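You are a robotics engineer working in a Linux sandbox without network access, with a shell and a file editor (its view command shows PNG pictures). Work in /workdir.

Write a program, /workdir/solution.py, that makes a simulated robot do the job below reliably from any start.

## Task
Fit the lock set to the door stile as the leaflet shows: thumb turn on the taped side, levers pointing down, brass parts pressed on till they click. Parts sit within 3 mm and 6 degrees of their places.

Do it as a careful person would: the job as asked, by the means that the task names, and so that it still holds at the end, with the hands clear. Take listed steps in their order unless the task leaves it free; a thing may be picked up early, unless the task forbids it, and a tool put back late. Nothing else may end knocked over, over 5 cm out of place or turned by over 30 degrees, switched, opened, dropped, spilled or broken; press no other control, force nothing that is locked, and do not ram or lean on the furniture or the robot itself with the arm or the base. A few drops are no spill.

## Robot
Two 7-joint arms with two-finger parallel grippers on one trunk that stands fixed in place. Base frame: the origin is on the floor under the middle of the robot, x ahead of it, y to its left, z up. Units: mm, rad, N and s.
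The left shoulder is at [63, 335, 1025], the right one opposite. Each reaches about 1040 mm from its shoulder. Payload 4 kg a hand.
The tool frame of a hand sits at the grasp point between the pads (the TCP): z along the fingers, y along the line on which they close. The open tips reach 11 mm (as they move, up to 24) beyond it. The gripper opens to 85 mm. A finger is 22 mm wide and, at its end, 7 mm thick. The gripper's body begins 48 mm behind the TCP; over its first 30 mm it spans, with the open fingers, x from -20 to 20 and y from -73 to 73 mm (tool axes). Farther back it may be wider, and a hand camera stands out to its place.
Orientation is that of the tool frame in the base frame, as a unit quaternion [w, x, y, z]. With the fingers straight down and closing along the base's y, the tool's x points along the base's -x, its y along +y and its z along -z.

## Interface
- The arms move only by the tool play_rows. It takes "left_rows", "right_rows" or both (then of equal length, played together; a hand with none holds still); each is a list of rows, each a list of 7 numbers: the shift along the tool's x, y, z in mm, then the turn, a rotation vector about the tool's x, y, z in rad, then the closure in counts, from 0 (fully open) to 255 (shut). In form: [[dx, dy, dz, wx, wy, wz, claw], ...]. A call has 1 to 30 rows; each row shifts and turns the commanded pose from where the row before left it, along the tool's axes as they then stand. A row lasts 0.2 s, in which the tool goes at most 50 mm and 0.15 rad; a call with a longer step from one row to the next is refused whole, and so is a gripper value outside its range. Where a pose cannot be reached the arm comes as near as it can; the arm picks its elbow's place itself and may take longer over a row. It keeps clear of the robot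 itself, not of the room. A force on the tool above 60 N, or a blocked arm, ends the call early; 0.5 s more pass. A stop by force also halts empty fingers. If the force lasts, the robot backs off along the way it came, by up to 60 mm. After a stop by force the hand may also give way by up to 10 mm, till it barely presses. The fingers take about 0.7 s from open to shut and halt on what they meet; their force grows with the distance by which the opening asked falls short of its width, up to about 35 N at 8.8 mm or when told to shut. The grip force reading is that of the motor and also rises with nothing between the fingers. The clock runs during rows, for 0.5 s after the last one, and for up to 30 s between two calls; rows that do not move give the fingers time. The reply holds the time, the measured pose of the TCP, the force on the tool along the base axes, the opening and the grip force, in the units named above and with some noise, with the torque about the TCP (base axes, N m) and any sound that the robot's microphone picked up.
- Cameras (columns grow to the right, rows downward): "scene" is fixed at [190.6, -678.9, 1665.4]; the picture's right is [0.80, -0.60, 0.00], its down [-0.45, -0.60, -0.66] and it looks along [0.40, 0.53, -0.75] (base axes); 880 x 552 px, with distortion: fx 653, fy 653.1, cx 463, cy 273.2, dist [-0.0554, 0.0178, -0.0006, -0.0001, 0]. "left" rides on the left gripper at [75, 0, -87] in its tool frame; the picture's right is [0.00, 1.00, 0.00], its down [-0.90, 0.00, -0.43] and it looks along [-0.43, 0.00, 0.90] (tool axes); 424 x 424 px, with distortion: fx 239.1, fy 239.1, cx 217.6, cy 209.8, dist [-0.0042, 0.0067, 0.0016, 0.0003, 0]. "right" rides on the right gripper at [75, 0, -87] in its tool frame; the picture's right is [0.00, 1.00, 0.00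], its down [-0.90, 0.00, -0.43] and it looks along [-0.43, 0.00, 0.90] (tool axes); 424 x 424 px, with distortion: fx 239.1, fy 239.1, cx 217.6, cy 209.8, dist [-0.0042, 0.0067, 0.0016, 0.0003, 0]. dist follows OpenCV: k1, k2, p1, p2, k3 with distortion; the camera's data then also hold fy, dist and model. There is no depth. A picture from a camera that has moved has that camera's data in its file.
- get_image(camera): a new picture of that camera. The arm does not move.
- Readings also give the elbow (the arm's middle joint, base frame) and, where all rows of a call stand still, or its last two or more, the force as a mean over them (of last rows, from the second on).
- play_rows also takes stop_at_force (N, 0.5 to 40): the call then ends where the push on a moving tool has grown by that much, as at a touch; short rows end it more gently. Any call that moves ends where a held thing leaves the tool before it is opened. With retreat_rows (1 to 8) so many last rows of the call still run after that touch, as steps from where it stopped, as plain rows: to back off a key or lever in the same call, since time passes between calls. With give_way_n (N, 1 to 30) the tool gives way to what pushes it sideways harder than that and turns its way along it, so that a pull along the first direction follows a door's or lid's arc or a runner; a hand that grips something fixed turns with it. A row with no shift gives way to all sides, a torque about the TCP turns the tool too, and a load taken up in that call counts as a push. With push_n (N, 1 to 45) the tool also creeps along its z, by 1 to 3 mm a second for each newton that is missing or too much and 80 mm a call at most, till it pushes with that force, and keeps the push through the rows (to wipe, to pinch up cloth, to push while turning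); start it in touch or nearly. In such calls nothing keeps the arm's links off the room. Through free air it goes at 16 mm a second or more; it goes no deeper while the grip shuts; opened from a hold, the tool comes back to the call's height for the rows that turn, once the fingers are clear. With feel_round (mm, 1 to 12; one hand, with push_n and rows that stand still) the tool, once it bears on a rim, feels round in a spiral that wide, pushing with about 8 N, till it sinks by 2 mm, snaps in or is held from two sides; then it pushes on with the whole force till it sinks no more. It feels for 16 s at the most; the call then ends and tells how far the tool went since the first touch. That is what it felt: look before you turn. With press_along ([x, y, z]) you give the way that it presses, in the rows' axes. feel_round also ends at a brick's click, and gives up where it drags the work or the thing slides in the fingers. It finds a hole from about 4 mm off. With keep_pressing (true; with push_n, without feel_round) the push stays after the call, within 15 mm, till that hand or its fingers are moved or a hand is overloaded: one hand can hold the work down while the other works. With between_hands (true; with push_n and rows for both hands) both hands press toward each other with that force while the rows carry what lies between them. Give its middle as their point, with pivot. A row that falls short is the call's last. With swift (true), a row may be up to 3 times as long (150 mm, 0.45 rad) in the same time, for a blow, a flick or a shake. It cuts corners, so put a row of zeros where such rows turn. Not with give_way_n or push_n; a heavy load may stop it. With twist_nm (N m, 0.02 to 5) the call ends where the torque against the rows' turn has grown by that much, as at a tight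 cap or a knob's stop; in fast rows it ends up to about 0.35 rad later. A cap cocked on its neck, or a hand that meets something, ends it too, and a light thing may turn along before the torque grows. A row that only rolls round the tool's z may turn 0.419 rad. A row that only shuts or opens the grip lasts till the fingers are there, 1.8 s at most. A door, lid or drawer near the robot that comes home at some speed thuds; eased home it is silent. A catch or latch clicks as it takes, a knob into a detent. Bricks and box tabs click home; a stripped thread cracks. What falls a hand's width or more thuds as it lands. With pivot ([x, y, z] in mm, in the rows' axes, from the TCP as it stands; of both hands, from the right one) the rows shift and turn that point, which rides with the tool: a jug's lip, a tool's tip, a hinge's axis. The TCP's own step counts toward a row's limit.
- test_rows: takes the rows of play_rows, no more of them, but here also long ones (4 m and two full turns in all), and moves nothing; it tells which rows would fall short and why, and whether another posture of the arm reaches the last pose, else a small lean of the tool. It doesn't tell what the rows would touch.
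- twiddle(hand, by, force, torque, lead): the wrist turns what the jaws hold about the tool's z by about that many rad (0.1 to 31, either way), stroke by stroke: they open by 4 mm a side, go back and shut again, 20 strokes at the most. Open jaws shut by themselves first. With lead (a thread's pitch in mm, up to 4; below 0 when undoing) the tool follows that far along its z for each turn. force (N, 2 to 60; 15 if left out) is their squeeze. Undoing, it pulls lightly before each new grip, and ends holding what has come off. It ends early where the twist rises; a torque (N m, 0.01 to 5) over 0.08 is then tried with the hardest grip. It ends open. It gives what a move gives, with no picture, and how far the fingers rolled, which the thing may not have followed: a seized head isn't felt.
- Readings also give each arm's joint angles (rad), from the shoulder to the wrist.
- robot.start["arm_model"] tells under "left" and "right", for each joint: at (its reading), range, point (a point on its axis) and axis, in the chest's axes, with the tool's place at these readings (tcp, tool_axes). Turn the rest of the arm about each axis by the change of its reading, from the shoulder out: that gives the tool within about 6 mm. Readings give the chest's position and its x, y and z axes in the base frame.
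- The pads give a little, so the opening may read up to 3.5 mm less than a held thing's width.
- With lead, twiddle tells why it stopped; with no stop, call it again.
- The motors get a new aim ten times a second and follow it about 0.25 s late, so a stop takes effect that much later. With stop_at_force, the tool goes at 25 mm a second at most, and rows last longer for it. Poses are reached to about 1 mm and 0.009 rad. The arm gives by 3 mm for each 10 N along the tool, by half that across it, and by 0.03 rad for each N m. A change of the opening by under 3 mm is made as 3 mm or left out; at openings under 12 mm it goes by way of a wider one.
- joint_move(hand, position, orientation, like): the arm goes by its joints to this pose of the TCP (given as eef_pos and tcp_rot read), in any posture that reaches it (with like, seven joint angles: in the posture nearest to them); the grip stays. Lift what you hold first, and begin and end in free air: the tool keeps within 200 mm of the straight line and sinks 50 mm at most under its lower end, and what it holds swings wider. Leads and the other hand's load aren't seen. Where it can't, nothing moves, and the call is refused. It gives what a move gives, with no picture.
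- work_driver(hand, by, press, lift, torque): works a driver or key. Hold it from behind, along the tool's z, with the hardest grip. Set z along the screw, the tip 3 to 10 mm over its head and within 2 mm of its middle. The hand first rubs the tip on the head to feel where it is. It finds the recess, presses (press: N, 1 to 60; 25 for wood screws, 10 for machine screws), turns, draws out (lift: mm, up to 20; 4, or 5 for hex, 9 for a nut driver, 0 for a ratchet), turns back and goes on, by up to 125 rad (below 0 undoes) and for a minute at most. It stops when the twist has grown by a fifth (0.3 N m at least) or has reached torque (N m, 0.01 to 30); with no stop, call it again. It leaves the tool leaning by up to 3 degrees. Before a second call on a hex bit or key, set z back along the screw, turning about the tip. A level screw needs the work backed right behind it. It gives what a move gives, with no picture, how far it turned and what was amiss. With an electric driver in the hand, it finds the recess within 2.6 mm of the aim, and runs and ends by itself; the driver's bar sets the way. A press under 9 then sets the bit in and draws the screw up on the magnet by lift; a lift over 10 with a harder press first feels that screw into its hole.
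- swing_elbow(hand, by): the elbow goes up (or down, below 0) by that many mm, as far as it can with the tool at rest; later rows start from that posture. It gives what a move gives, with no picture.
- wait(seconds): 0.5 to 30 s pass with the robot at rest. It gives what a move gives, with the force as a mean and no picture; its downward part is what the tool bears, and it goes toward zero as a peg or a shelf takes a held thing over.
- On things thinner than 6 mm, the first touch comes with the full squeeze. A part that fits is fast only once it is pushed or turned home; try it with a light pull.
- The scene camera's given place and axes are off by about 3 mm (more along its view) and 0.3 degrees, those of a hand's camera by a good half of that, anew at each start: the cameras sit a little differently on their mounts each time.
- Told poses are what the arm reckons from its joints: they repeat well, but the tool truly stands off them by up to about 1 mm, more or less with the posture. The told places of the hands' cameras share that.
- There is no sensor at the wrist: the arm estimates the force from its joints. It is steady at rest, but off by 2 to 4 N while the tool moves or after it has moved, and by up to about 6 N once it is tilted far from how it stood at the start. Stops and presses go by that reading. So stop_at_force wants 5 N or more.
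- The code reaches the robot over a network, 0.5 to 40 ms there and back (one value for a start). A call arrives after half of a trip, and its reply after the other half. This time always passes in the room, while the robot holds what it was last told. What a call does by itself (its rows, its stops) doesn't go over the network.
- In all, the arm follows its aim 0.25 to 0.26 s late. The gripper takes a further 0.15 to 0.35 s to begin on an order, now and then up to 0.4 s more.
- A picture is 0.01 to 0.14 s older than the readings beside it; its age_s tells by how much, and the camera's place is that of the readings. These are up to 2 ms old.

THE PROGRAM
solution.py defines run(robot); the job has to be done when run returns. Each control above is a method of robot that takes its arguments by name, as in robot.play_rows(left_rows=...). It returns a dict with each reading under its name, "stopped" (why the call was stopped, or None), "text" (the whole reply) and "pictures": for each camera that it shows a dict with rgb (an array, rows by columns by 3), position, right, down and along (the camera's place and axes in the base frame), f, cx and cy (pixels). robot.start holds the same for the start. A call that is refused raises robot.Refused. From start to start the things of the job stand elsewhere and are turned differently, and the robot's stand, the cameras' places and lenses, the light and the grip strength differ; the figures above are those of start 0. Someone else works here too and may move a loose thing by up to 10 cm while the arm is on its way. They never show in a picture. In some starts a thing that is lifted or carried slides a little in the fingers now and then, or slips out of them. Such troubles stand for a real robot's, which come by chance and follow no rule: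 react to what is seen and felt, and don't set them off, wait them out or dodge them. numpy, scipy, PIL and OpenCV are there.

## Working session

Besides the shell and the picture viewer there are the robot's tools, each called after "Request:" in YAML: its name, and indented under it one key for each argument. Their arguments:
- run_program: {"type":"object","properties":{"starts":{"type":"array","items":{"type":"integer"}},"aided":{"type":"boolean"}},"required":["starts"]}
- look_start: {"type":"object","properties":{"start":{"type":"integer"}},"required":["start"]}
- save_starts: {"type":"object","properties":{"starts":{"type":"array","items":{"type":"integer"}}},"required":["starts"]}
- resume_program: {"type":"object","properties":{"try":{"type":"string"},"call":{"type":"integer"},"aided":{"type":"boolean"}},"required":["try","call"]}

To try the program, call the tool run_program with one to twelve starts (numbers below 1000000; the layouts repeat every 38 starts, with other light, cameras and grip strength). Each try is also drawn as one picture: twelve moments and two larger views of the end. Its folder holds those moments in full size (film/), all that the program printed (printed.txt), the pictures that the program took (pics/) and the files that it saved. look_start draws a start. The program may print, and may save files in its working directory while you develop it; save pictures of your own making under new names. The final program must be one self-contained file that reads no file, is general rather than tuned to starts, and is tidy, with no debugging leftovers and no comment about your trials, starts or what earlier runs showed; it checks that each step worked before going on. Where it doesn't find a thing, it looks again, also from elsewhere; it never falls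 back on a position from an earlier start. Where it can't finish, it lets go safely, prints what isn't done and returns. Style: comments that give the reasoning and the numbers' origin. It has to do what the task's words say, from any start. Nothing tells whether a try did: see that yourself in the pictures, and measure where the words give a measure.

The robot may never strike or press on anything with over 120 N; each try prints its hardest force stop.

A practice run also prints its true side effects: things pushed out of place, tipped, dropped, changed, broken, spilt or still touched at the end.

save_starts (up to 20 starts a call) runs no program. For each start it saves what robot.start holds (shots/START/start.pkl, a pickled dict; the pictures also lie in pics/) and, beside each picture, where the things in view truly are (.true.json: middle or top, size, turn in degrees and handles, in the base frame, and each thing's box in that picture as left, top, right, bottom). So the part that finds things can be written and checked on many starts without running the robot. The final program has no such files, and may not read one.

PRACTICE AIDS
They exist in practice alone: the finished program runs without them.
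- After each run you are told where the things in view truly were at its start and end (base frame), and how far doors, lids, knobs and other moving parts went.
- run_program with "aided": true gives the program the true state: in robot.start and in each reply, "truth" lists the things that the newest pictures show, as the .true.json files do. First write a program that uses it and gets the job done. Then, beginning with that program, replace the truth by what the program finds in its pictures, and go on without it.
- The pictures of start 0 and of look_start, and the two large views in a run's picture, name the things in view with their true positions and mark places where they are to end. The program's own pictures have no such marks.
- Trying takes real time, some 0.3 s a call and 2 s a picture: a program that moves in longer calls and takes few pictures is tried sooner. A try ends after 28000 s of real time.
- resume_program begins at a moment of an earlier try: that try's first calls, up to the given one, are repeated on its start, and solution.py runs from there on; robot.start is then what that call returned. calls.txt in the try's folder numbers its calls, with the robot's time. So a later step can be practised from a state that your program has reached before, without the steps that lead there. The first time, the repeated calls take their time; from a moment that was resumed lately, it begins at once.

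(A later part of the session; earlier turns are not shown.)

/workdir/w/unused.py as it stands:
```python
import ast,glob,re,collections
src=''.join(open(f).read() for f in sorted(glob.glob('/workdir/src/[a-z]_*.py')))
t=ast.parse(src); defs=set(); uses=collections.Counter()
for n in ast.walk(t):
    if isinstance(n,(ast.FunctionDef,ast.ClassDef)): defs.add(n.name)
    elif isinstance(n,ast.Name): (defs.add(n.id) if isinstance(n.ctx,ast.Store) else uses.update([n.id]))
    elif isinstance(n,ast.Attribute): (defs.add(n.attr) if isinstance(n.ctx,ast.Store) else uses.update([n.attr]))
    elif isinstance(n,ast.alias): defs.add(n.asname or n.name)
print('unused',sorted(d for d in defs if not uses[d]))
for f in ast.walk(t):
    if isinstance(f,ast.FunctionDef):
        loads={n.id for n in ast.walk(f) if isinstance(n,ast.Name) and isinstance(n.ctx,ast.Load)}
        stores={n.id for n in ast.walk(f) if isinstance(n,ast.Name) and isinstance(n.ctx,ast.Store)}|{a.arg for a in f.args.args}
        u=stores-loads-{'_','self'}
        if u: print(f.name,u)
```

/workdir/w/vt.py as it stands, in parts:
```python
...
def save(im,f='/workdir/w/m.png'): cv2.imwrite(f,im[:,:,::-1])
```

```bash
cd /workdir/w; cat sp.py; cat log.py | head -60; OMP_NUM_THREADS=1 timeout 100 python sp.py 054 056 061 062 063 2>&1 | tail -60 | cut -c1-260
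```

```text
import glob,re,sys
for pat in sys.argv[1:]:
  for f in sorted(glob.glob(f'/workdir/runs/{pat}*/log.txt')):
    L=open(f).read().split('\n'); Y=None; out=[]; title=''
    for i,l in enumerate(L):
        m=re.search(r'survey -> \[\s*\S+\s+(\S+)',l)
        if m: Y=round(float(m.group(1))/50)*50
        if '========' in l: title=l.split('========')[1].split('cpu')[0].strip()
        if 'centre_spindle' in l and '->' not in l:
            g=next(x for x in L[i::-1] if re.search(r' insert (left|right)',x)).split('insert')[1]
            out.append(title+g)
            for x in L[i:]:
                if 'secure' in x or 'PRINT' in x: break
                m=re.search(r"\('l', (\S+)\)",x); z=re.search(r'\[\s*\S+\s+\S+\s+(\S+?)\s*\]',x); F=re.search(r'F(\[[^\]]*\])',x)
                if F: out.append('%s z%s %s'%('%+d'%(float(m.group(1))-Y) if m else '?',z.group(1),re.sub(' +',' ',F.group(1))))
    e=re.search(r"'long spindle', \[\S+ (\S+),",L[-2] if len(L)>1 else '')
    print(f.split('/')[-2][:3],f.split('/')[-2][-3:],'END',e and float(e.group(1))-Y,'|',' | '.join(out[:4]))


# ======== development logging (never part of the final program) ========
import time as _time, pickle as _pickle, traceback as _tb, builtins as _b
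np.set_printoptions(precision=1, suppress=True, linewidth=200)
_LOG = open("log.txt", "w"); _S = {"n": 0, "depth": 0, "rig": None, "pics": [], "job": None}
def L(*a):
    r = _S["rig"]
    _b.print("%4d %5.0f %s" % (_S["n"], r.reading["time"] if r else 0, " " * _S["depth"]) + " ".join(str(x) for x in a), file=_LOG, flush=True)
def print(*a):
    L("PRINT", *a); _b.print("[%d]" % _S["n"], *a)
def _d(D): return "%s %s" % (D[:3, 3], rotvec(D) / DEG)
def _wrap(cls, name, before=None, after=None):
    f = getattr(cls, name)
    def g(*a, **k):
        if before: L(name, before(*a, **k))
        _S["depth"] += 1
        try: r = f(*a, **k)
        finally: _S["depth"] -= 1
        if after: L(name, "->", after(r, *a, **k))
        return r
    setattr(cls, name, g)
_order = Rig.order
def _order2(self, arm, control, **a):
    _S["rig"] = self; _S["n"] += 1
    try: return _order(self, arm, control, **a)
    except self.robot.Refused as e: _S["n"] -= 1; L("REFUSED", str(e)[:40], arm.name, np.round(arm.joints,2).tolist(), np.round(a.get("like", 0),2).tolist(), np.round(arm.other.joints,2).tolist()); raise
    finally:
        r = self.reading
        if r.get("truth"): _S["truth"] = r["truth"]
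        if r.get("heard") or (r.get("stopped") and "as was asked" not in r["stopped"]): L("#", arm.name, control, r.get("heard"), r.get("stopped"))
        if "feel_round" in a: L("#", [l for l in r["text"].split("\n") if not l.startswith(("left_", "right_", "chest", "time", "stops so"))])
Rig.order = _order2
_picture = Rig.picture
def _picture2(self, c):
    _S["rig"] = self; _S["n"] += 1; r = self.robot.get_image(camera=c); _S["truth"] = r.get("truth"); return r["pictures"][c]
Rig.picture = _picture2
_view = Arm.view
def _view2(self, p):
    v = _view(self, p); job = _S["job"]; v.n = len(_S["pics"])
    _S["pics"].append(dict(n=_S["n"], arm=self.name, frame=v.frame, tool=v.screens[0][1], width=self.width, stile=job.bench.stile, truth=_S.get("truth"),
        parts=[(q.kind.name, q.at, q.held if q.arm is self else None, q.place) for q in job.bench.parts]))
    _pickle.dump(_S["pics"], open("views.pkl", "wb")); return v
Arm.view = _view2
def _truth(part):
    t = [q for q in (_S.get("truth") or []) if isinstance(q, dict) and q.get("name", "").endswith(part.kind.name)]
    return [(q["centre"], q["yaw"], q["tilt"]) for q in t]
def _grip(p): return "%s w%.0f #%d" % (p.arm.name, p.grip.width, p.kind.grips.index(p.grip)) if p.arm else "-"
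_wrap(Job, "do", lambda s, st: "======== " + st.title + " cpu %.0f" % _time.process_time())
_wrap(Bench, "survey", None, lambda r, s: "%s leaflet %s " % (_d(s.stile), None if s.leaflet is None else s.leaflet[:2, 3]) + " ".join("%s%s" % (p.kind.name, None if p.at is None else p.spot[:2, 3]) for p in s.parts))
_wrap(Bench, "find", lambda s, p: p.last, lambda r, s, p: (p.spot[:2, 3], (p.kind.lies + p.kind.falls).index(p.lie), _truth(p)))
_wrap(Bench, "refresh", None, lambda r, s, v, p, anew: ("pic%d" % v.n, None if p.at is None else (p.spot[:3, 3], round(yaw_of(p.spot) / DEG)), _truth(p)))
_wrap(Bench, "gauge", None, lambda r, s, p, v: (len(v), p.at[:3, 3], round(np.arcsin(p.at[2, 2]) / DEG, 1), _truth(p)))
_measure = Lie.measure
def _measure2(self, chart, spot, twins):
    r = _measure(self, chart, spot, twins)
    kind = next((q.kind for q in _S["job"].bench.parts if self in q.kind.lies + q.kind.falls or self is q.lie), None)
    if kind and (r[1] > 0.2 or _S["depth"] > 2): L("sight", kind.name, (kind.lies + kind.falls + [self]).index(self), r[0][:2, 3], "%.2f" % r[1])
    return r
Lie.measure = _measure2
054 545 END 1.0 | left lever left w19 #3 | -4 z2.3 [ 0.2 -1. 2. ] | +1 z1.1 [ 0.9 -5.8 3.8] | +1 z0.8 [ 0.4 -1.6 3.5]
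054 546 END 0.0 | right lever right w19 #3 | +4 z2.8 [ 1.3 1.2 -0.1] | +0 z5. [ 1.8 -4.7 4.1] | +0 z0.3 [ 2.3 -1.6 19.3]
054 547 END -3.0 | left lever left w19 #3 | -4 z3.6 [ 0.5 1.4 -0.2] | -1 z3.1 [ 2.4 -7.1 2.8] | -3 z-0.3 [ 1.3 -5.1 1.5]
054 548 END -4.0 | 
054 549 END -3.0 | left lever left w19 #1 | -4 z3.8 [-0.1 -1.3 0.1] | -1 z2. [-0.6 -8.2 1.6] | -3 z-0.1 [ 0.3 -3.4 -0. ]
054 550 END 1.0 | right lever right w19 #3 | +4 z3.5 [-0.5 0.1 1.7] | +1 z5.5 [ 0.8 -7.8 2.7] | +1 z-0.1 [ 2.4 -5. 19.8]
054 551 END -4.0 | 
054 552 END 1.0 | right lever right w19 #3 | +4 z3.4 [ 1.5 0.4 -0.4] | +0 z5.1 [ 0.1 -6.2 1.9] | +1 z0. [ 1.3 -4.8 18.6]
054 553 END -2.0 | left lever left w19 #3 | -4 z3.3 [ 0.5 -0.2 0.6] | -1 z1.9 [-0.3 -5.9 1.6] | -2 z-0.5 [-0.1 -4.6 1. ]
054 554 END 1.0 | right lever right w19 #3 | +4 z3.7 [ 1.4 0.3 -1. ] | +1 z4.9 [ 1.9 -5.4 2.4] | +1 z0.7 [ 0.9 -1.6 18.5]
054 555 END -297.0 | 
054 556 END 1.0 | right lever right w19 #3 | +4 z3.5 [-0.8 -0.7 2. ] | +0 z4.6 [-0.3 -5.6 3.9] | +1 z-0.2 [ 1.7 -1.2 19.5]
056 557 END 0.0 | right lever right w19 #2 | +4 z1.9 [-0.4 0.3 -0.4] | +0 z5.7 [-0.2 -5.5 3.1] | +0 z0.2 [-1. -0.7 0.2]
056 558 END -3.0 | right lever right w19 #3 | +4 z3.1 [-1.1 0.2 0.6] | -3 z5.4 [ 0.4 -5.2 3.1] | -3 z0.4 [ 2.5 -3.2 19.9]
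056 559 END -1.0 | right lever right w19 #3 | +4 z3.2 [ 1.5 -0.7 -0.6] | -1 z5.7 [ 2.1 -8.1 2. ] | -1 z-0.1 [ 5.1 -5.9 16.7]
056 560 END 2.0 | right lever right w19 #3 | +4 z2.9 [-0.6 -0.3 0.2] | +0 z5. [ 1.8 -6. 2.9] | +2 z0.1 [ 0.5 -1.6 19.1]
056 561 END 0.0 | right lever right w19 #3 | +4 z2.3 [-0.9 0.9 1.2] | -1 z3.8 [-1.5 -5.5 3.4] | +0 z-1.4 [-1.3 -2.8 19.9]
056 562 END -1.0 | left lever left w19 #3 | -4 z3.6 [-0.7 -2.6 1.8] | -1 z1.9 [ 2.2 -11.8 4.1] | -1 z-0.3 [ 2.2 -5.9 0.2]
056 563 END 1.0 | 
056 564 END 0.0 | 
056 565 END 0.0 | left lever left w19 #3 | -4 z2.7 [-1.2 -0.7 -0.6] | +1 z3.9 [ 1.3 -7.2 4.9] | +0 z1.4 [ 0.5 -1.3 4.3]
056 566 END -1.0 | left lever left w19 #3 | -4 z3.9 [1.1 0. 1.4] | +1 z2.9 [-0.7 -4. 2.2] | -1 z0.3 [-0.1 -2.6 0.7]
056 567 END 3.0 | left lever left w19 #3 | -3 z2. [-1.2 0.1 1.1] | +3 z1.6 [-2.1 -7.7 4.8] | +3 z1.1 [-3.6 -3.3 4.7]
056 573 END -2.0 | right lever right w19 #1 | +4 z3.4 [-1.4 -0.5 1.9] | -3 z5.5 [ -0.4 -10.3 5.3] | -2 z0.6 [-1.2 -7.5 20.1]
061 581 END -1.0 | left lever left w19 #3 | -4 z2.4 [-0.2 1.1 0.6] | +0 z2. [ 0.5 -8.4 3.4] | -1 z-2. [ 1.5 -3.6 1.5]
061 582 END 1.0 | left lever left w19 #3 | -4 z3.9 [2.6 1.4 2.8] | +2 z4.4 [ 4.2 -7.9 4.2] | +1 z-1.1 [ 8.4 -14.9 19.7]
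061 583 END -395.0 | 
061 584 END -1.0 | left lever left w19 #3 | -4 z2.4 [-0.8 -0.3 0.1] | +0 z1.8 [ 0.8 -5.3 3. ] | -1 z-0.3 [ 0.9 -1. 1.2]
061 585 END 1.0 | 
061 586 END 0.0 | right lever right w19 #3 | +4 z2.9 [ 0.6 -0.6 0.7] | +0 z4.6 [-0.5 -5.5 2.5] | +0 z-1. [ 1.6 -3.6 20.6]
061 587 END 2.0 | right lever right w19 #3 | +4 z3.4 [ 0.1 -0.2 0.1] | +1 z4.6 [-1.1 -6.1 3.3] | +2 z-0.2 [ 3.6 -3.8 22.1]
061 588 END -9.0 | 
061 589 END -2.0 | right lever right w19 #2 | +4 z2.5 [-0.3 -0.7 -1.1] | -2 z4.3 [-0.7 -5.3 1.9] | -2 z-1.4 [-0.1 -4.3 17.7]
061 590 END 0.0 | left lever left w19 #3 | -4 z2.6 [ 0.7 -1.3 0.2] | +0 z1.8 [ 0.6 -7.4 0.5] | +0 z0.1 [ 2.7 -3.5 0.1]
061 591 END -1.0 | right lever right w19 #3 | +4 z3.1 [1.1 1.9 1.4] | -1 z5.5 [ 2.1 -5.2 2.5] | -1 z-0.4 [ 3.3 -3.9 19.4]
061 592 END -1.0 | 
062 593 END -368.0 | 
062 594 END -385.0 | 
062 595 END -385.0 | 
062 596 END 0.0 | 
062 597 END -1.0 | 
062 598 END -380.0 | 
062 599 END 0.0 | 
062 600 END 1.0 | 
062 601 END 1.0 | 
062 602 END -1.0 | 
062 603 END -330.0 | 
062 604 END 0.0 | 
063 605 END -365.0 | 
063 606 END -358.0 | 
063 607 END -386.0 | 
063 608 END -357.0 | 
063 609 END -315.0 | 
063 610 END -374.0 | 
063 611 END -402.0 | 
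063 612 END -399.0 | 
```

```bash
cd /workdir/w; python unused.py; awk 'length>128' ../solution.py | wc -l; (OMP_NUM_THREADS=1 timeout 150 python mock.py 5 2>&1 | tail -4); cd ..; python -c "
from PIL import Image
W=Image.new('RGB',(1280,1200))
for i,s in enumerate((620,622,623)):
    im=Image.open(f'runs/065_start{s}/film.png'); W.paste(im.crop((0,600,1280,1000)),(0,400*i))
W.save('/tmp/m.png')"
```

```text
unused ['_', '__init__', 'run']
edges {'i', 'eye'}
hides {'eye', 'grow'}
edges {'eye'}
edges {'eye'}
0
5 sim 939 cpu 36 lo:350/30/15 sh:155/16/0 fa:280/9/4 in:137/9/5 th:192/9/0 ro:310/32/17 le:145/45/1
```

View /tmp/m.png

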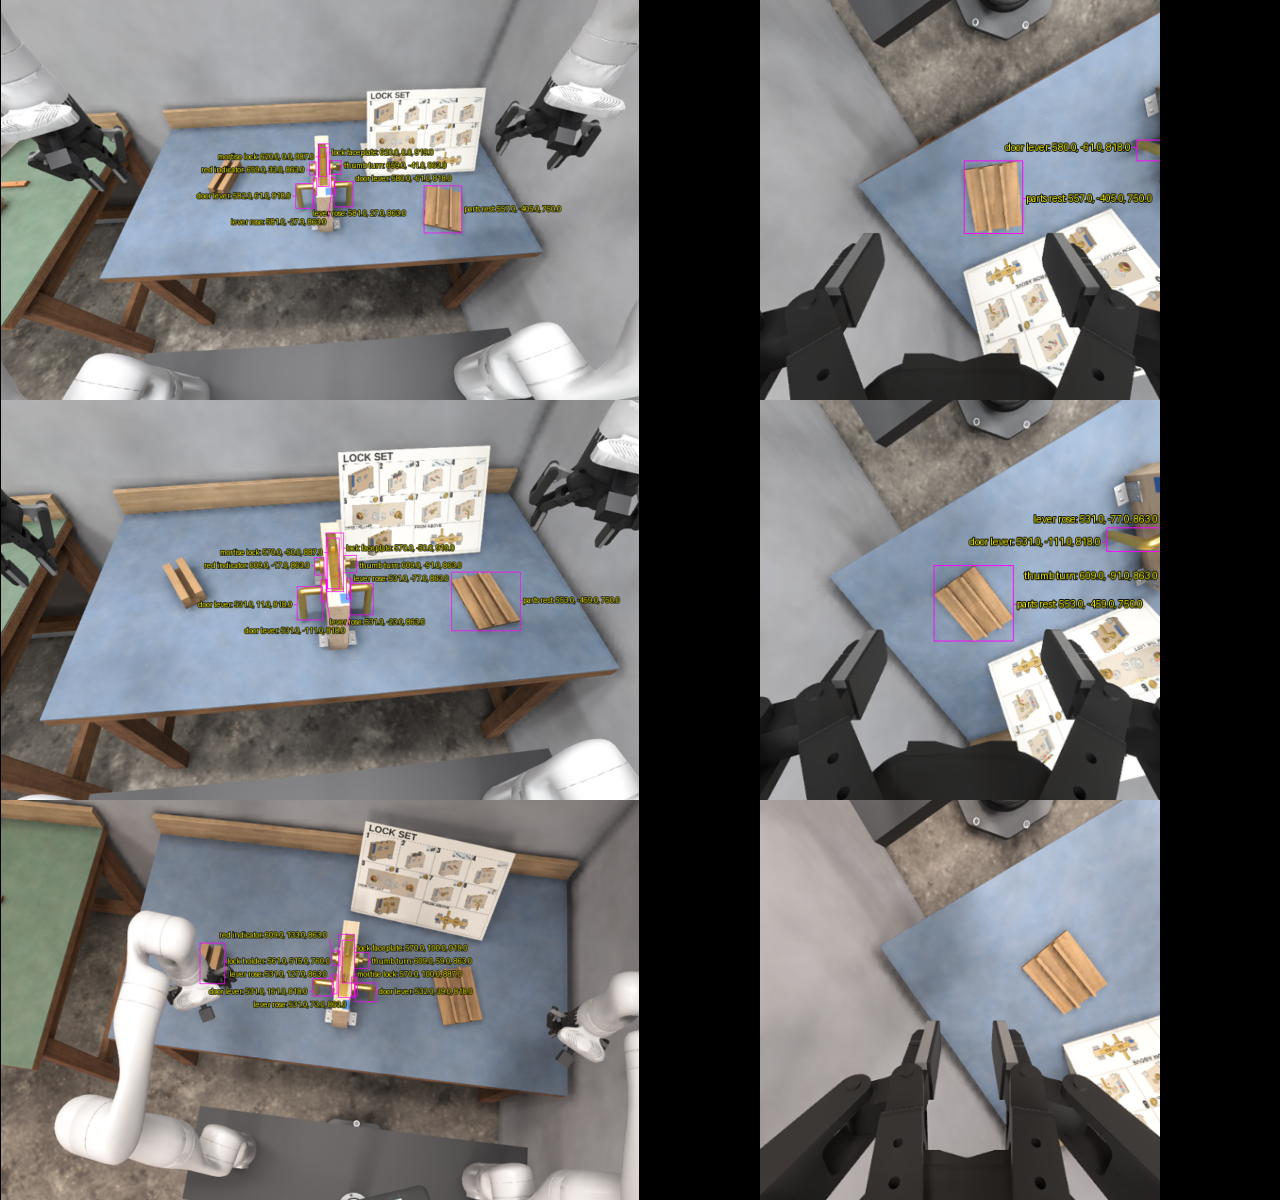

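```bash
cd /workdir; grep -n -i -E "trial|\btry [0-9]|start [0-9]|earlier run|debug|TODO|truth|open\(|pickle|\bruns?\b" solution.py | cut -c1-170; sed -n 1,32p solution.py; cat src/[a-z]_*.py | diff - solution.py && echo same
```

```text
2464:def run(robot):
"""Fit a mortise lock set to a door stile, in the order of its leaflet.

Lock, spindles, faceplate, indicator, thumb turn, roses and levers all go the same way:

1. The part is found on the bench by its colour and measured by its edges, once more just
   before the fingers shut, as someone may have moved it.
2. It is gripped so that it can go straight in.  Where the bench allows no such grip, it is
   passed to the other hand, or put down and taken again.
3. The other hand's camera measures how it sits in the fingers; that hand then backs the
   spindle over which the part slides.
4. It is pressed till it clicks, and looked at from the side before the next step begins.

A part that slips out or comes loose is searched for and fitted again.
"""

import copy
import functools
import itertools
import re

import cv2
import numpy as np
from scipy import ndimage
from scipy.sparse.csgraph import dijkstra
from scipy.spatial.distance import cdist
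from scipy.spatial.transform import Rotation

# ---------------------------------------------------------------------------
# Geometry.  A pose is a 4 x 4 matrix; lengths are in mm, angles in rad.
# ---------------------------------------------------------------------------

X, Y, Z = np.eye(3)
same
```

Request:
run_program:
  starts: [616,625,626,627,628,629,630,631,632,633,634,635]
  aided: false

```text
start 616: the program ran to its end; ended at 1165 s after 775 calls; force stops 0; side effects: none; picture: runs/067_start616/film.png
truly, at the start (base frame, mm): mortise lock middle [676.0, 389.0, 799.0], turned -93.0 degrees; long spindle middle [709.0, -290.0, 764.0], turned -107.0 degrees; short spindle middle [652.0, -273.0, 763.0], turned -107.0 degrees; lock faceplate middle [767.0, -308.0, 761.0], turned -17.0 degrees; lever rose middle [468.0, 302.0, 745.0], turned 93.0 degrees; lever rose middle [471.0, -97.0, 745.0], turned -177.0 degrees; red indicator middle [566.0, 311.0, 750.0], turned -5.0 degrees; thumb turn middle [547.0, -228.0, 758.0], turned 13.0 degrees; door lever middle [530.0, 216.0, 749.0], turned 166.0 degrees; door lever middle [587.0, -53.0, 749.0], turned -158.0 degrees
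truly, at the end (base frame, mm): mortise lock middle [670.0, 50.0, 887.0], turned -90.0 degrees; long spindle middle [631.0, 50.0, 863.0], turned -90.0 degrees; lock faceplate middle [670.0, 50.0, 919.0], turned -90.0 degrees; lever rose middle [631.0, 77.0, 863.0], turned 0.0 degrees; lever rose middle [631.0, 23.0, 863.0], turned 0.0 degrees; red indicator middle [709.0, 83.0, 863.0], turned 0.0 degrees; thumb turn middle [709.0, 9.0, 863.0], turned -4.0 degrees; door lever middle [630.0, 111.0, 818.0], turned -180.0 degrees; door lever middle [631.0, -11.0, 818.0], turned 1.0 degrees
The lock set is fitted.

start 625: the program ran to its end; ended at 777 s after 336 calls; force stops 0; side effects: none; picture: runs/067_start625/film.png
truly, at the start (base frame, mm): mortise lock middle [653.0, 257.0, 799.0], turned -105.0 degrees; long spindle middle [441.0, -503.0, 764.0], turned -55.0 degrees; short spindle middle [392.0, -537.0, 763.0], turned -55.0 degrees; lock faceplate middle [490.0, -469.0, 761.0], turned 35.0 degrees; lever rose middle [717.0, 11.0, 745.0], turned -166.0 degrees; lever rose middle [645.0, -338.0, 745.0], turned -175.0 degrees; red indicator middle [591.0, 89.0, 750.0], turned 169.0 degrees; thumb turn middle [548.0, -259.0, 758.0], turned -125.0 degrees; door lever middle [365.0, 54.0, 749.0], turned 148.0 degrees; door lever middle [393.0, -320.0, 749.0], turned 169.0 degrees; lock holder middle [653.0, 257.0, 760.0], turned -105.0 degrees
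truly, at the end (base frame, mm): mortise lock middle [521.0, -100.0, 887.0], turned -90.0 degrees; long spindle middle [441.0, -503.0, 764.0], turned -55.0 degrees; short spindle middle [392.0, -537.0, 763.0], turned -55.0 degrees; lock faceplate middle [490.0, -469.0, 761.0], turned 35.0 degrees; lever rose middle [717.0, 11.0, 745.0], turned -166.0 degrees; lever rose middle [645.0, -338.0, 745.0], turned -175.0 degrees; red indicator middle [591.0, 89.0, 750.0], turned 169.0 degrees; thumb turn middle [548.0, -259.0, 758.0], turned -125.0 degrees; door lever middle [365.0, 54.0, 749.0], turned 148.0 degrees; door lever middle [393.0, -320.0, 749.0], turned 169.0 degrees; parts rest middle [445.0, -500.0, 750.0], turned -55.0 degrees
short spindle: it isn't where it was seen
short spindle: it isn't where it was seen
short spindle: it isn't where it was seen
short spindle: it isn't where it was seen
short spindle: it isn't where it was seen
short spindle: it isn't where it was seen
short spindle: it isn't where it was seen
short spindle: it isn't where it was seen
short spindle: it isn't where it was seen
short spindle: it isn't where it was seen
Stopped: the short spindle couldn't be fitted
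Not done: long spindle, short spindle, faceplate, indicator, thumb turn, right rose, left rose, right lever, left lever

start 626: the program ran to its end; ended at 1090 s after 653 calls; force stops 0; side effects: none; picture: runs/067_start626/film.png
truly, at the start (base frame, mm): mortise lock middle [684.0, 236.0, 799.0], turned -94.0 degrees; long spindle middle [549.0, -441.0, 764.0], turned -110.0 degrees; short spindle middle [493.0, -421.0, 763.0], turned -110.0 degrees; lock faceplate middle [606.0, -461.0, 761.0], turned -20.0 degrees; lever rose middle [381.0, 27.0, 745.0], turned -106.0 degrees; lever rose middle [630.0, -16.0, 745.0], turned -82.0 degrees; red indicator middle [528.0, 42.0, 750.0], turned -78.0 degrees; thumb turn middle [576.0, -198.0, 758.0], turned -107.0 degrees; door lever middle [512.0, 151.0, 749.0], turned 171.0 degrees; door lever middle [597.0, -302.0, 749.0], turned 175.0 degrees
truly, at the end (base frame, mm): mortise lock middle [570.0, -100.0, 887.0], turned -90.0 degrees; long spindle middle [531.0, -98.0, 863.0], turned 90.0 degrees; lock faceplate middle [570.0, -100.0, 919.0], turned -90.0 degrees; lever rose middle [381.0, 27.0, 745.0], turned -106.0 degrees; lever rose middle [525.0, -214.0, 765.0], turned 0.0 degrees; red indicator middle [609.0, -67.0, 863.0], turned -180.0 degrees; thumb turn middle [609.0, -140.0, 863.0], turned -177.0 degrees; door lever middle [512.0, 151.0, 749.0], turned 171.0 degrees; door lever middle [597.0, -302.0, 749.0], turned 175.0 degrees; parts rest middle [554.0, -443.0, 750.0], turned -110.0 degrees
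lock: it slipped out of the fingers
lock: it slipped out of the fingers
short spindle: it slipped out of the fingers
short spindle: the fingers shut to 0 mm, not to 6
short spindle: it isn't where it was seen
right rose: it slipped out of the fingers
right rose: it wasn't found
Stopped: the right rose couldn't be fitted
Not done: right rose, left rose, right lever, left lever

start 627: the program ran to its end; ended at 1428 s after 814 calls; force stops 0; side effects: none; picture: runs/067_start627/film.png
truly, at the start (base frame, mm): mortise lock middle [454.0, 435.0, 799.0], turned -63.0 degrees; long spindle middle [390.0, -321.0, 764.0], turned -81.0 degrees; short spindle middle [331.0, -331.0, 763.0], turned -81.0 degrees; lock faceplate middle [450.0, -312.0, 761.0], turned 9.0 degrees; lever rose middle [413.0, 188.0, 745.0], turned 113.0 degrees; lever rose middle [550.0, 111.0, 745.0], turned 1.0 degrees; red indicator middle [359.0, 37.0, 750.0], turned 34.0 degrees; thumb turn middle [440.0, -152.0, 758.0], turned 169.0 degrees; door lever middle [532.0, 192.0, 749.0], turned -177.0 degrees; door lever middle [567.0, -81.0, 749.0], turned 178.0 degrees; lock holder middle [454.0, 435.0, 760.0], turned -63.0 degrees; parts rest middle [395.0, -321.0, 750.0], turned -81.0 degrees
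truly, at the end (base frame, mm): mortise lock middle [520.0, 50.0, 887.0], turned -90.0 degrees; lock faceplate middle [520.0, 50.0, 919.0], turned -90.0 degrees; lever rose middle [481.0, 77.0, 863.0], turned 0.0 degrees; lever rose middle [481.0, 23.0, 863.0], turned -180.0 degrees; red indicator middle [559.0, 83.0, 863.0], turned -180.0 degrees; thumb turn middle [559.0, 9.0, 863.0], turned -179.0 degrees; door lever middle [481.0, 111.0, 818.0], turned -177.0 degrees; door lever middle [481.0, -11.0, 818.0], turned 2.0 degrees; lock holder middle [454.0, 435.0, 760.0], turned -62.0 degrees; parts rest middle [395.0, -321.0, 750.0], turned -81.0 degrees
right rose: the right arm finds no clear way to [482. 175. 849.]
right rose: the right arm finds no clear way to [ 380. -390. 1150.]
right rose: the right arm finds no clear way to [ 380. -390. 1150.]
The lock set is fitted.

start 628: the program ran to its end; ended at 1532 s after 844 calls; force stops 0; side effects: none; picture: runs/067_start628/film.png
truly, at the start (base frame, mm): mortise lock middle [516.0, 281.0, 799.0], turned -68.0 degrees; long spindle middle [539.0, -384.0, 764.0], turned -90.0 degrees; short spindle middle [479.0, -384.0, 763.0], turned -90.0 degrees; lock faceplate middle [599.0, -384.0, 761.0], turned 0.0 degrees; lever rose middle [616.0, -149.0, 745.0], turned -65.0 degrees; lever rose middle [603.0, 33.0, 745.0], turned -45.0 degrees; red indicator middle [691.0, 46.0, 750.0], turned -52.0 degrees; thumb turn middle [495.0, -506.0, 758.0], turned 144.0 degrees; door lever middle [437.0, 100.0, 749.0], turned 149.0 degrees; door lever middle [479.0, -221.0, 749.0], turned -145.0 degrees; lock holder middle [516.0, 281.0, 760.0], turned -68.0 degrees
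truly, at the end (base frame, mm): mortise lock middle [570.0, -50.0, 887.0], turned -90.0 degrees; lock faceplate middle [570.0, -50.0, 919.0], turned -90.0 degrees; lever rose middle [531.0, -77.0, 863.0], turned -180.0 degrees; red indicator middle [609.0, -17.0, 863.0], turned -180.0 degrees; thumb turn middle [609.0, -91.0, 863.0], turned -2.0 degrees; door lever middle [462.0, 273.0, 789.0], turned -161.0 degrees; door lever middle [531.0, -111.0, 818.0], turned 1.0 degrees; lock holder middle [513.0, 286.0, 760.0], turned -72.0 degrees; parts rest middle [544.0, -384.0, 750.0], turned -90.0 degrees
right rose: it slipped out of the fingers
right lever: it slipped out of the fingers
left lever: the left arm was stopped (right hand): the held thing left the tool; the commanded pose is now the measured one
left lever: no hand can get at it
left lever: no hand can get at it
left lever: no hand can get at it
left lever: no hand can get at it
left lever: no hand can get at it
left lever: it isn't where it was seen
left lever: no hand can get at it
left lever: it isn't where it was seen
left lever: no hand can get at it
Stopped: the left lever couldn't be fitted
Not done: left lever

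start 629: the program ran to its end; ended at 1185 s after 723 calls; force stops 0; side effects: none; picture: runs/067_start629/film.png
truly, at the start (base frame, mm): mortise lock middle [491.0, 349.0, 799.0], turned -61.0 degrees; long spindle middle [563.0, -411.0, 764.0], turned -125.0 degrees; short spindle middle [514.0, -376.0, 763.0], turned -125.0 degrees; lock faceplate middle [612.0, -445.0, 761.0], turned -35.0 degrees; lever rose middle [387.0, -55.0, 745.0], turned 28.0 degrees; lever rose middle [513.0, -152.0, 745.0], turned 127.0 degrees; red indicator middle [610.0, 9.0, 750.0], turned 104.0 degrees; thumb turn middle [384.0, -162.0, 758.0], turned -22.0 degrees; door lever middle [412.0, 85.0, 749.0], turned -172.0 degrees; door lever middle [507.0, -254.0, 749.0], turned -179.0 degrees; lock holder middle [491.0, 349.0, 760.0], turned -61.0 degrees
truly, at the end (base frame, mm): mortise lock middle [570.0, -50.0, 887.0], turned -90.0 degrees; lock faceplate middle [570.0, -50.0, 919.0], turned -90.0 degrees; lever rose middle [531.0, -23.0, 863.0], turned -180.0 degrees; lever rose middle [531.0, -77.0, 863.0], turned 0.0 degrees; red indicator middle [609.0, -17.0, 863.0], turned 0.0 degrees; thumb turn middle [609.0, -91.0, 863.0], turned -178.0 degrees; door lever middle [531.0, 11.0, 818.0], turned -1.0 degrees; door lever middle [532.0, -111.0, 818.0], turned 0.0 degrees; lock holder middle [491.0, 349.0, 760.0], turned -61.0 degrees; parts rest middle [567.0, -413.0, 750.0], turned -125.0 degrees
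The lock set is fitted.

start 630: the program ran to its end; ended at 1224 s after 740 calls; force stops 0; side effects: none; picture: runs/067_start630/film.png
truly, at the start (base frame, mm): mortise lock middle [654.0, 283.0, 799.0], turned -108.0 degrees; long spindle middle [549.0, -403.0, 764.0], turned -96.0 degrees; short spindle middle [489.0, -397.0, 763.0], turned -96.0 degrees; lock faceplate middle [609.0, -410.0, 761.0], turned -6.0 degrees; lever rose middle [695.0, -151.0, 745.0], turned 38.0 degrees; lever rose middle [814.0, -188.0, 745.0], turned -112.0 degrees; red indicator middle [664.0, 41.0, 750.0], turned 86.0 degrees; thumb turn middle [492.0, -44.0, 758.0], turned 153.0 degrees; door lever middle [516.0, 148.0, 749.0], turned 173.0 degrees; door lever middle [522.0, -203.0, 749.0], turned -148.0 degrees; parts rest middle [554.0, -404.0, 750.0], turned -96.0 degrees; lock holder middle [654.0, 283.0, 760.0], turned -108.0 degrees
truly, at the end (base frame, mm): mortise lock middle [670.0, -49.0, 887.0], turned -90.0 degrees; long spindle middle [631.0, -49.0, 863.0], turned 90.0 degrees; lock faceplate middle [670.0, -49.0, 919.0], turned -90.0 degrees; lever rose middle [631.0, -23.0, 863.0], turned 0.0 degrees; lever rose middle [631.0, -77.0, 863.0], turned 0.0 degrees; red indicator middle [709.0, -17.0, 863.0], turned 0.0 degrees; thumb turn middle [709.0, -90.0, 863.0], turned 1.0 degrees; door lever middle [630.0, 11.0, 818.0], turned -180.0 degrees; door lever middle [632.0, -110.0, 818.0], turned 1.0 degrees; parts rest middle [554.0, -404.0, 750.0], turned -96.0 degrees
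The lock set is fitted.

start 631: the program ran to its end; ended at 1455 s after 889 calls; force stops 0; side effects: none; picture: runs/067_start631/film.png
truly, at the start (base frame, mm): mortise lock middle [682.0, 206.0, 799.0], turned -111.0 degrees; long spindle middle [575.0, -467.0, 764.0], turned -85.0 degrees; short spindle middle [516.0, -472.0, 763.0], turned -85.0 degrees; lock faceplate middle [635.0, -463.0, 761.0], turned 5.0 degrees; lever rose middle [571.0, -9.0, 745.0], turned -92.0 degrees; lever rose middle [391.0, -155.0, 745.0], turned -140.0 degrees; red indicator middle [466.0, 337.0, 750.0], turned -24.0 degrees; thumb turn middle [625.0, -201.0, 758.0], turned 43.0 degrees; door lever middle [418.0, 118.0, 749.0], turned -162.0 degrees; door lever middle [448.0, -333.0, 749.0], turned -173.0 degrees
truly, at the end (base frame, mm): mortise lock middle [570.0, -100.0, 887.0], turned -90.0 degrees; long spindle middle [531.0, -100.0, 863.0], turned 90.0 degrees; lock faceplate middle [570.0, -100.0, 919.0], turned -90.0 degrees; lever rose middle [531.0, -73.0, 863.0], turned -180.0 degrees; lever rose middle [531.0, -127.0, 863.0], turned -180.0 degrees; red indicator middle [609.0, -67.0, 863.0], turned -180.0 degrees; thumb turn middle [609.0, -140.0, 863.0], turned 6.0 degrees; door lever middle [532.0, -39.0, 818.0], turned 0.0 degrees; door lever middle [531.0, -160.0, 818.0], turned 175.0 degrees
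right lever: it slipped out of the fingers
right lever: it slipped out of the fingers
The lock set is fitted.

start 632: the program ran to its end; ended at 1211 s after 764 calls; force stops 0; side effects: none; picture: runs/067_start632/film.png
truly, at the start (base frame, mm): mortise lock middle [737.0, 208.0, 799.0], turned -129.0 degrees; long spindle middle [649.0, -435.0, 764.0], turned -79.0 degrees; short spindle middle [590.0, -447.0, 763.0], turned -79.0 degrees; lock faceplate middle [708.0, -424.0, 761.0], turned 11.0 degrees; lever rose middle [583.0, 71.0, 745.0], turned -126.0 degrees; lever rose middle [760.0, -214.0, 745.0], turned -135.0 degrees; red indicator middle [560.0, 324.0, 750.0], turned 109.0 degrees; thumb turn middle [473.0, -446.0, 758.0], turned 81.0 degrees; door lever middle [576.0, 208.0, 749.0], turned 163.0 degrees; door lever middle [492.0, -269.0, 749.0], turned 179.0 degrees
truly, at the end (base frame, mm): mortise lock middle [620.0, -49.0, 887.0], turned -90.0 degrees; long spindle middle [581.0, -51.0, 863.0], turned 90.0 degrees; lock faceplate middle [620.0, -49.0, 919.0], turned -90.0 degrees; lever rose middle [581.0, -23.0, 863.0], turned 0.0 degrees; lever rose middle [581.0, -77.0, 863.0], turned -180.0 degrees; red indicator middle [659.0, -17.0, 863.0], turned 0.0 degrees; thumb turn middle [659.0, -90.0, 863.0], turned -1.0 degrees; door lever middle [582.0, 11.0, 818.0], turned 0.0 degrees; door lever middle [581.0, -110.0, 818.0], turned 179.0 degrees
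The lock set is fitted.

start 633: the program ran to its end; ended at 1233 s after 754 calls; force stops 0; side effects: none; picture: runs/067_start633/film.png
truly, at the start (base frame, mm): mortise lock middle [556.0, 271.0, 799.0], turned -109.0 degrees; long spindle middle [483.0, -435.0, 764.0], turned -74.0 degrees; short spindle middle [426.0, -452.0, 763.0], turned -74.0 degrees; lock faceplate middle [541.0, -418.0, 761.0], turned 16.0 degrees; lever rose middle [362.0, 257.0, 745.0], turned -136.0 degrees; lever rose middle [604.0, -198.0, 745.0], turned 145.0 degrees; red indicator middle [651.0, 129.0, 750.0], turned -168.0 degrees; thumb turn middle [510.0, -135.0, 758.0], turned -104.0 degrees; door lever middle [477.0, 71.0, 749.0], turned -175.0 degrees; door lever middle [378.0, -241.0, 749.0], turned 159.0 degrees
truly, at the end (base frame, mm): mortise lock middle [520.0, -50.0, 887.0], turned -90.0 degrees; lock faceplate middle [520.0, -50.0, 919.0], turned -90.0 degrees; lever rose middle [481.0, -23.0, 863.0], turned -180.0 degrees; lever rose middle [481.0, -77.0, 863.0], turned 180.0 degrees; red indicator middle [559.0, -17.0, 863.0], turned 0.0 degrees; thumb turn middle [559.0, -91.0, 863.0], turned -42.0 degrees; door lever middle [481.0, 11.0, 818.0], turned -3.0 degrees; door lever middle [481.0, -111.0, 818.0], turned 1.0 degrees; parts rest middle [488.0, -433.0, 750.0], turned -74.0 degrees; lock holder middle [556.0, 271.0, 760.0], turned -109.0 degrees
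The lock set is fitted.

start 634: the program ran to its end; ended at 1254 s after 763 calls; force stops 0; side effects: none; picture: runs/067_start634/film.png
truly, at the start (base frame, mm): mortise lock middle [512.0, 274.0, 799.0], turned -70.0 degrees; long spindle middle [529.0, -392.0, 764.0], turned -121.0 degrees; short spindle middle [478.0, -362.0, 763.0], turned -121.0 degrees; lock faceplate middle [581.0, -423.0, 761.0], turned -31.0 degrees; lever rose middle [446.0, -69.0, 745.0], turned -110.0 degrees; lever rose middle [652.0, -222.0, 745.0], turned -80.0 degrees; red indicator middle [403.0, 59.0, 750.0], turned 6.0 degrees; thumb turn middle [660.0, -140.0, 758.0], turned 132.0 degrees; door lever middle [557.0, 70.0, 749.0], turned 157.0 degrees; door lever middle [470.0, -219.0, 749.0], turned -177.0 degrees; parts rest middle [534.0, -395.0, 750.0], turned -121.0 degrees
truly, at the end (base frame, mm): mortise lock middle [620.0, -50.0, 887.0], turned -90.0 degrees; lock faceplate middle [620.0, -50.0, 919.0], turned -90.0 degrees; lever rose middle [581.0, -23.0, 863.0], turned 0.0 degrees; lever rose middle [581.0, -77.0, 863.0], turned 0.0 degrees; red indicator middle [659.0, -17.0, 863.0], turned 0.0 degrees; thumb turn middle [659.0, -90.0, 863.0], turned 3.0 degrees; door lever middle [581.0, 11.0, 818.0], turned -9.0 degrees; door lever middle [582.0, -110.0, 818.0], turned 0.0 degrees; lock holder middle [512.0, 275.0, 760.0], turned -70.0 degrees; parts rest middle [534.0, -395.0, 750.0], turned -121.0 degrees
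The lock set is fitted.

start 635: the program ran to its end; ended at 1316 s after 796 calls; force stops 0; side effects: none; picture: runs/067_start635/film.png
truly, at the start (base frame, mm): mortise lock middle [554.0, 425.0, 799.0], turned -88.0 degrees; long spindle middle [605.0, -405.0, 764.0], turned -95.0 degrees; short spindle middle [545.0, -400.0, 763.0], turned -95.0 degrees; lock faceplate middle [665.0, -410.0, 761.0], turned -5.0 degrees; lever rose middle [351.0, 154.0, 745.0], turned 165.0 degrees; lever rose middle [393.0, -262.0, 745.0], turned 159.0 degrees; red indicator middle [411.0, 259.0, 750.0], turned 52.0 degrees; thumb turn middle [547.0, -152.0, 758.0], turned -20.0 degrees; door lever middle [459.0, 150.0, 749.0], turned -168.0 degrees; door lever middle [578.0, -255.0, 749.0], turned -179.0 degrees; lock holder middle [554.0, 425.0, 760.0], turned -88.0 degrees
truly, at the end (base frame, mm): mortise lock middle [570.0, 0.0, 887.0], turned -90.0 degrees; lock faceplate middle [570.0, 0.0, 919.0], turned -90.0 degrees; lever rose middle [531.0, 27.0, 863.0], turned 0.0 degrees; lever rose middle [531.0, -27.0, 863.0], turned 0.0 degrees; red indicator middle [609.0, 33.0, 863.0], turned 0.0 degrees; thumb turn middle [609.0, -40.0, 863.0], turned 178.0 degrees; door lever middle [531.0, 61.0, 818.0], turned -1.0 degrees; door lever middle [532.0, -60.0, 818.0], turned 0.0 degrees; lock holder middle [554.0, 425.0, 760.0], turned -88.0 degrees
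left lever: it slipped out of the fingers
The lock set is fitted.
```

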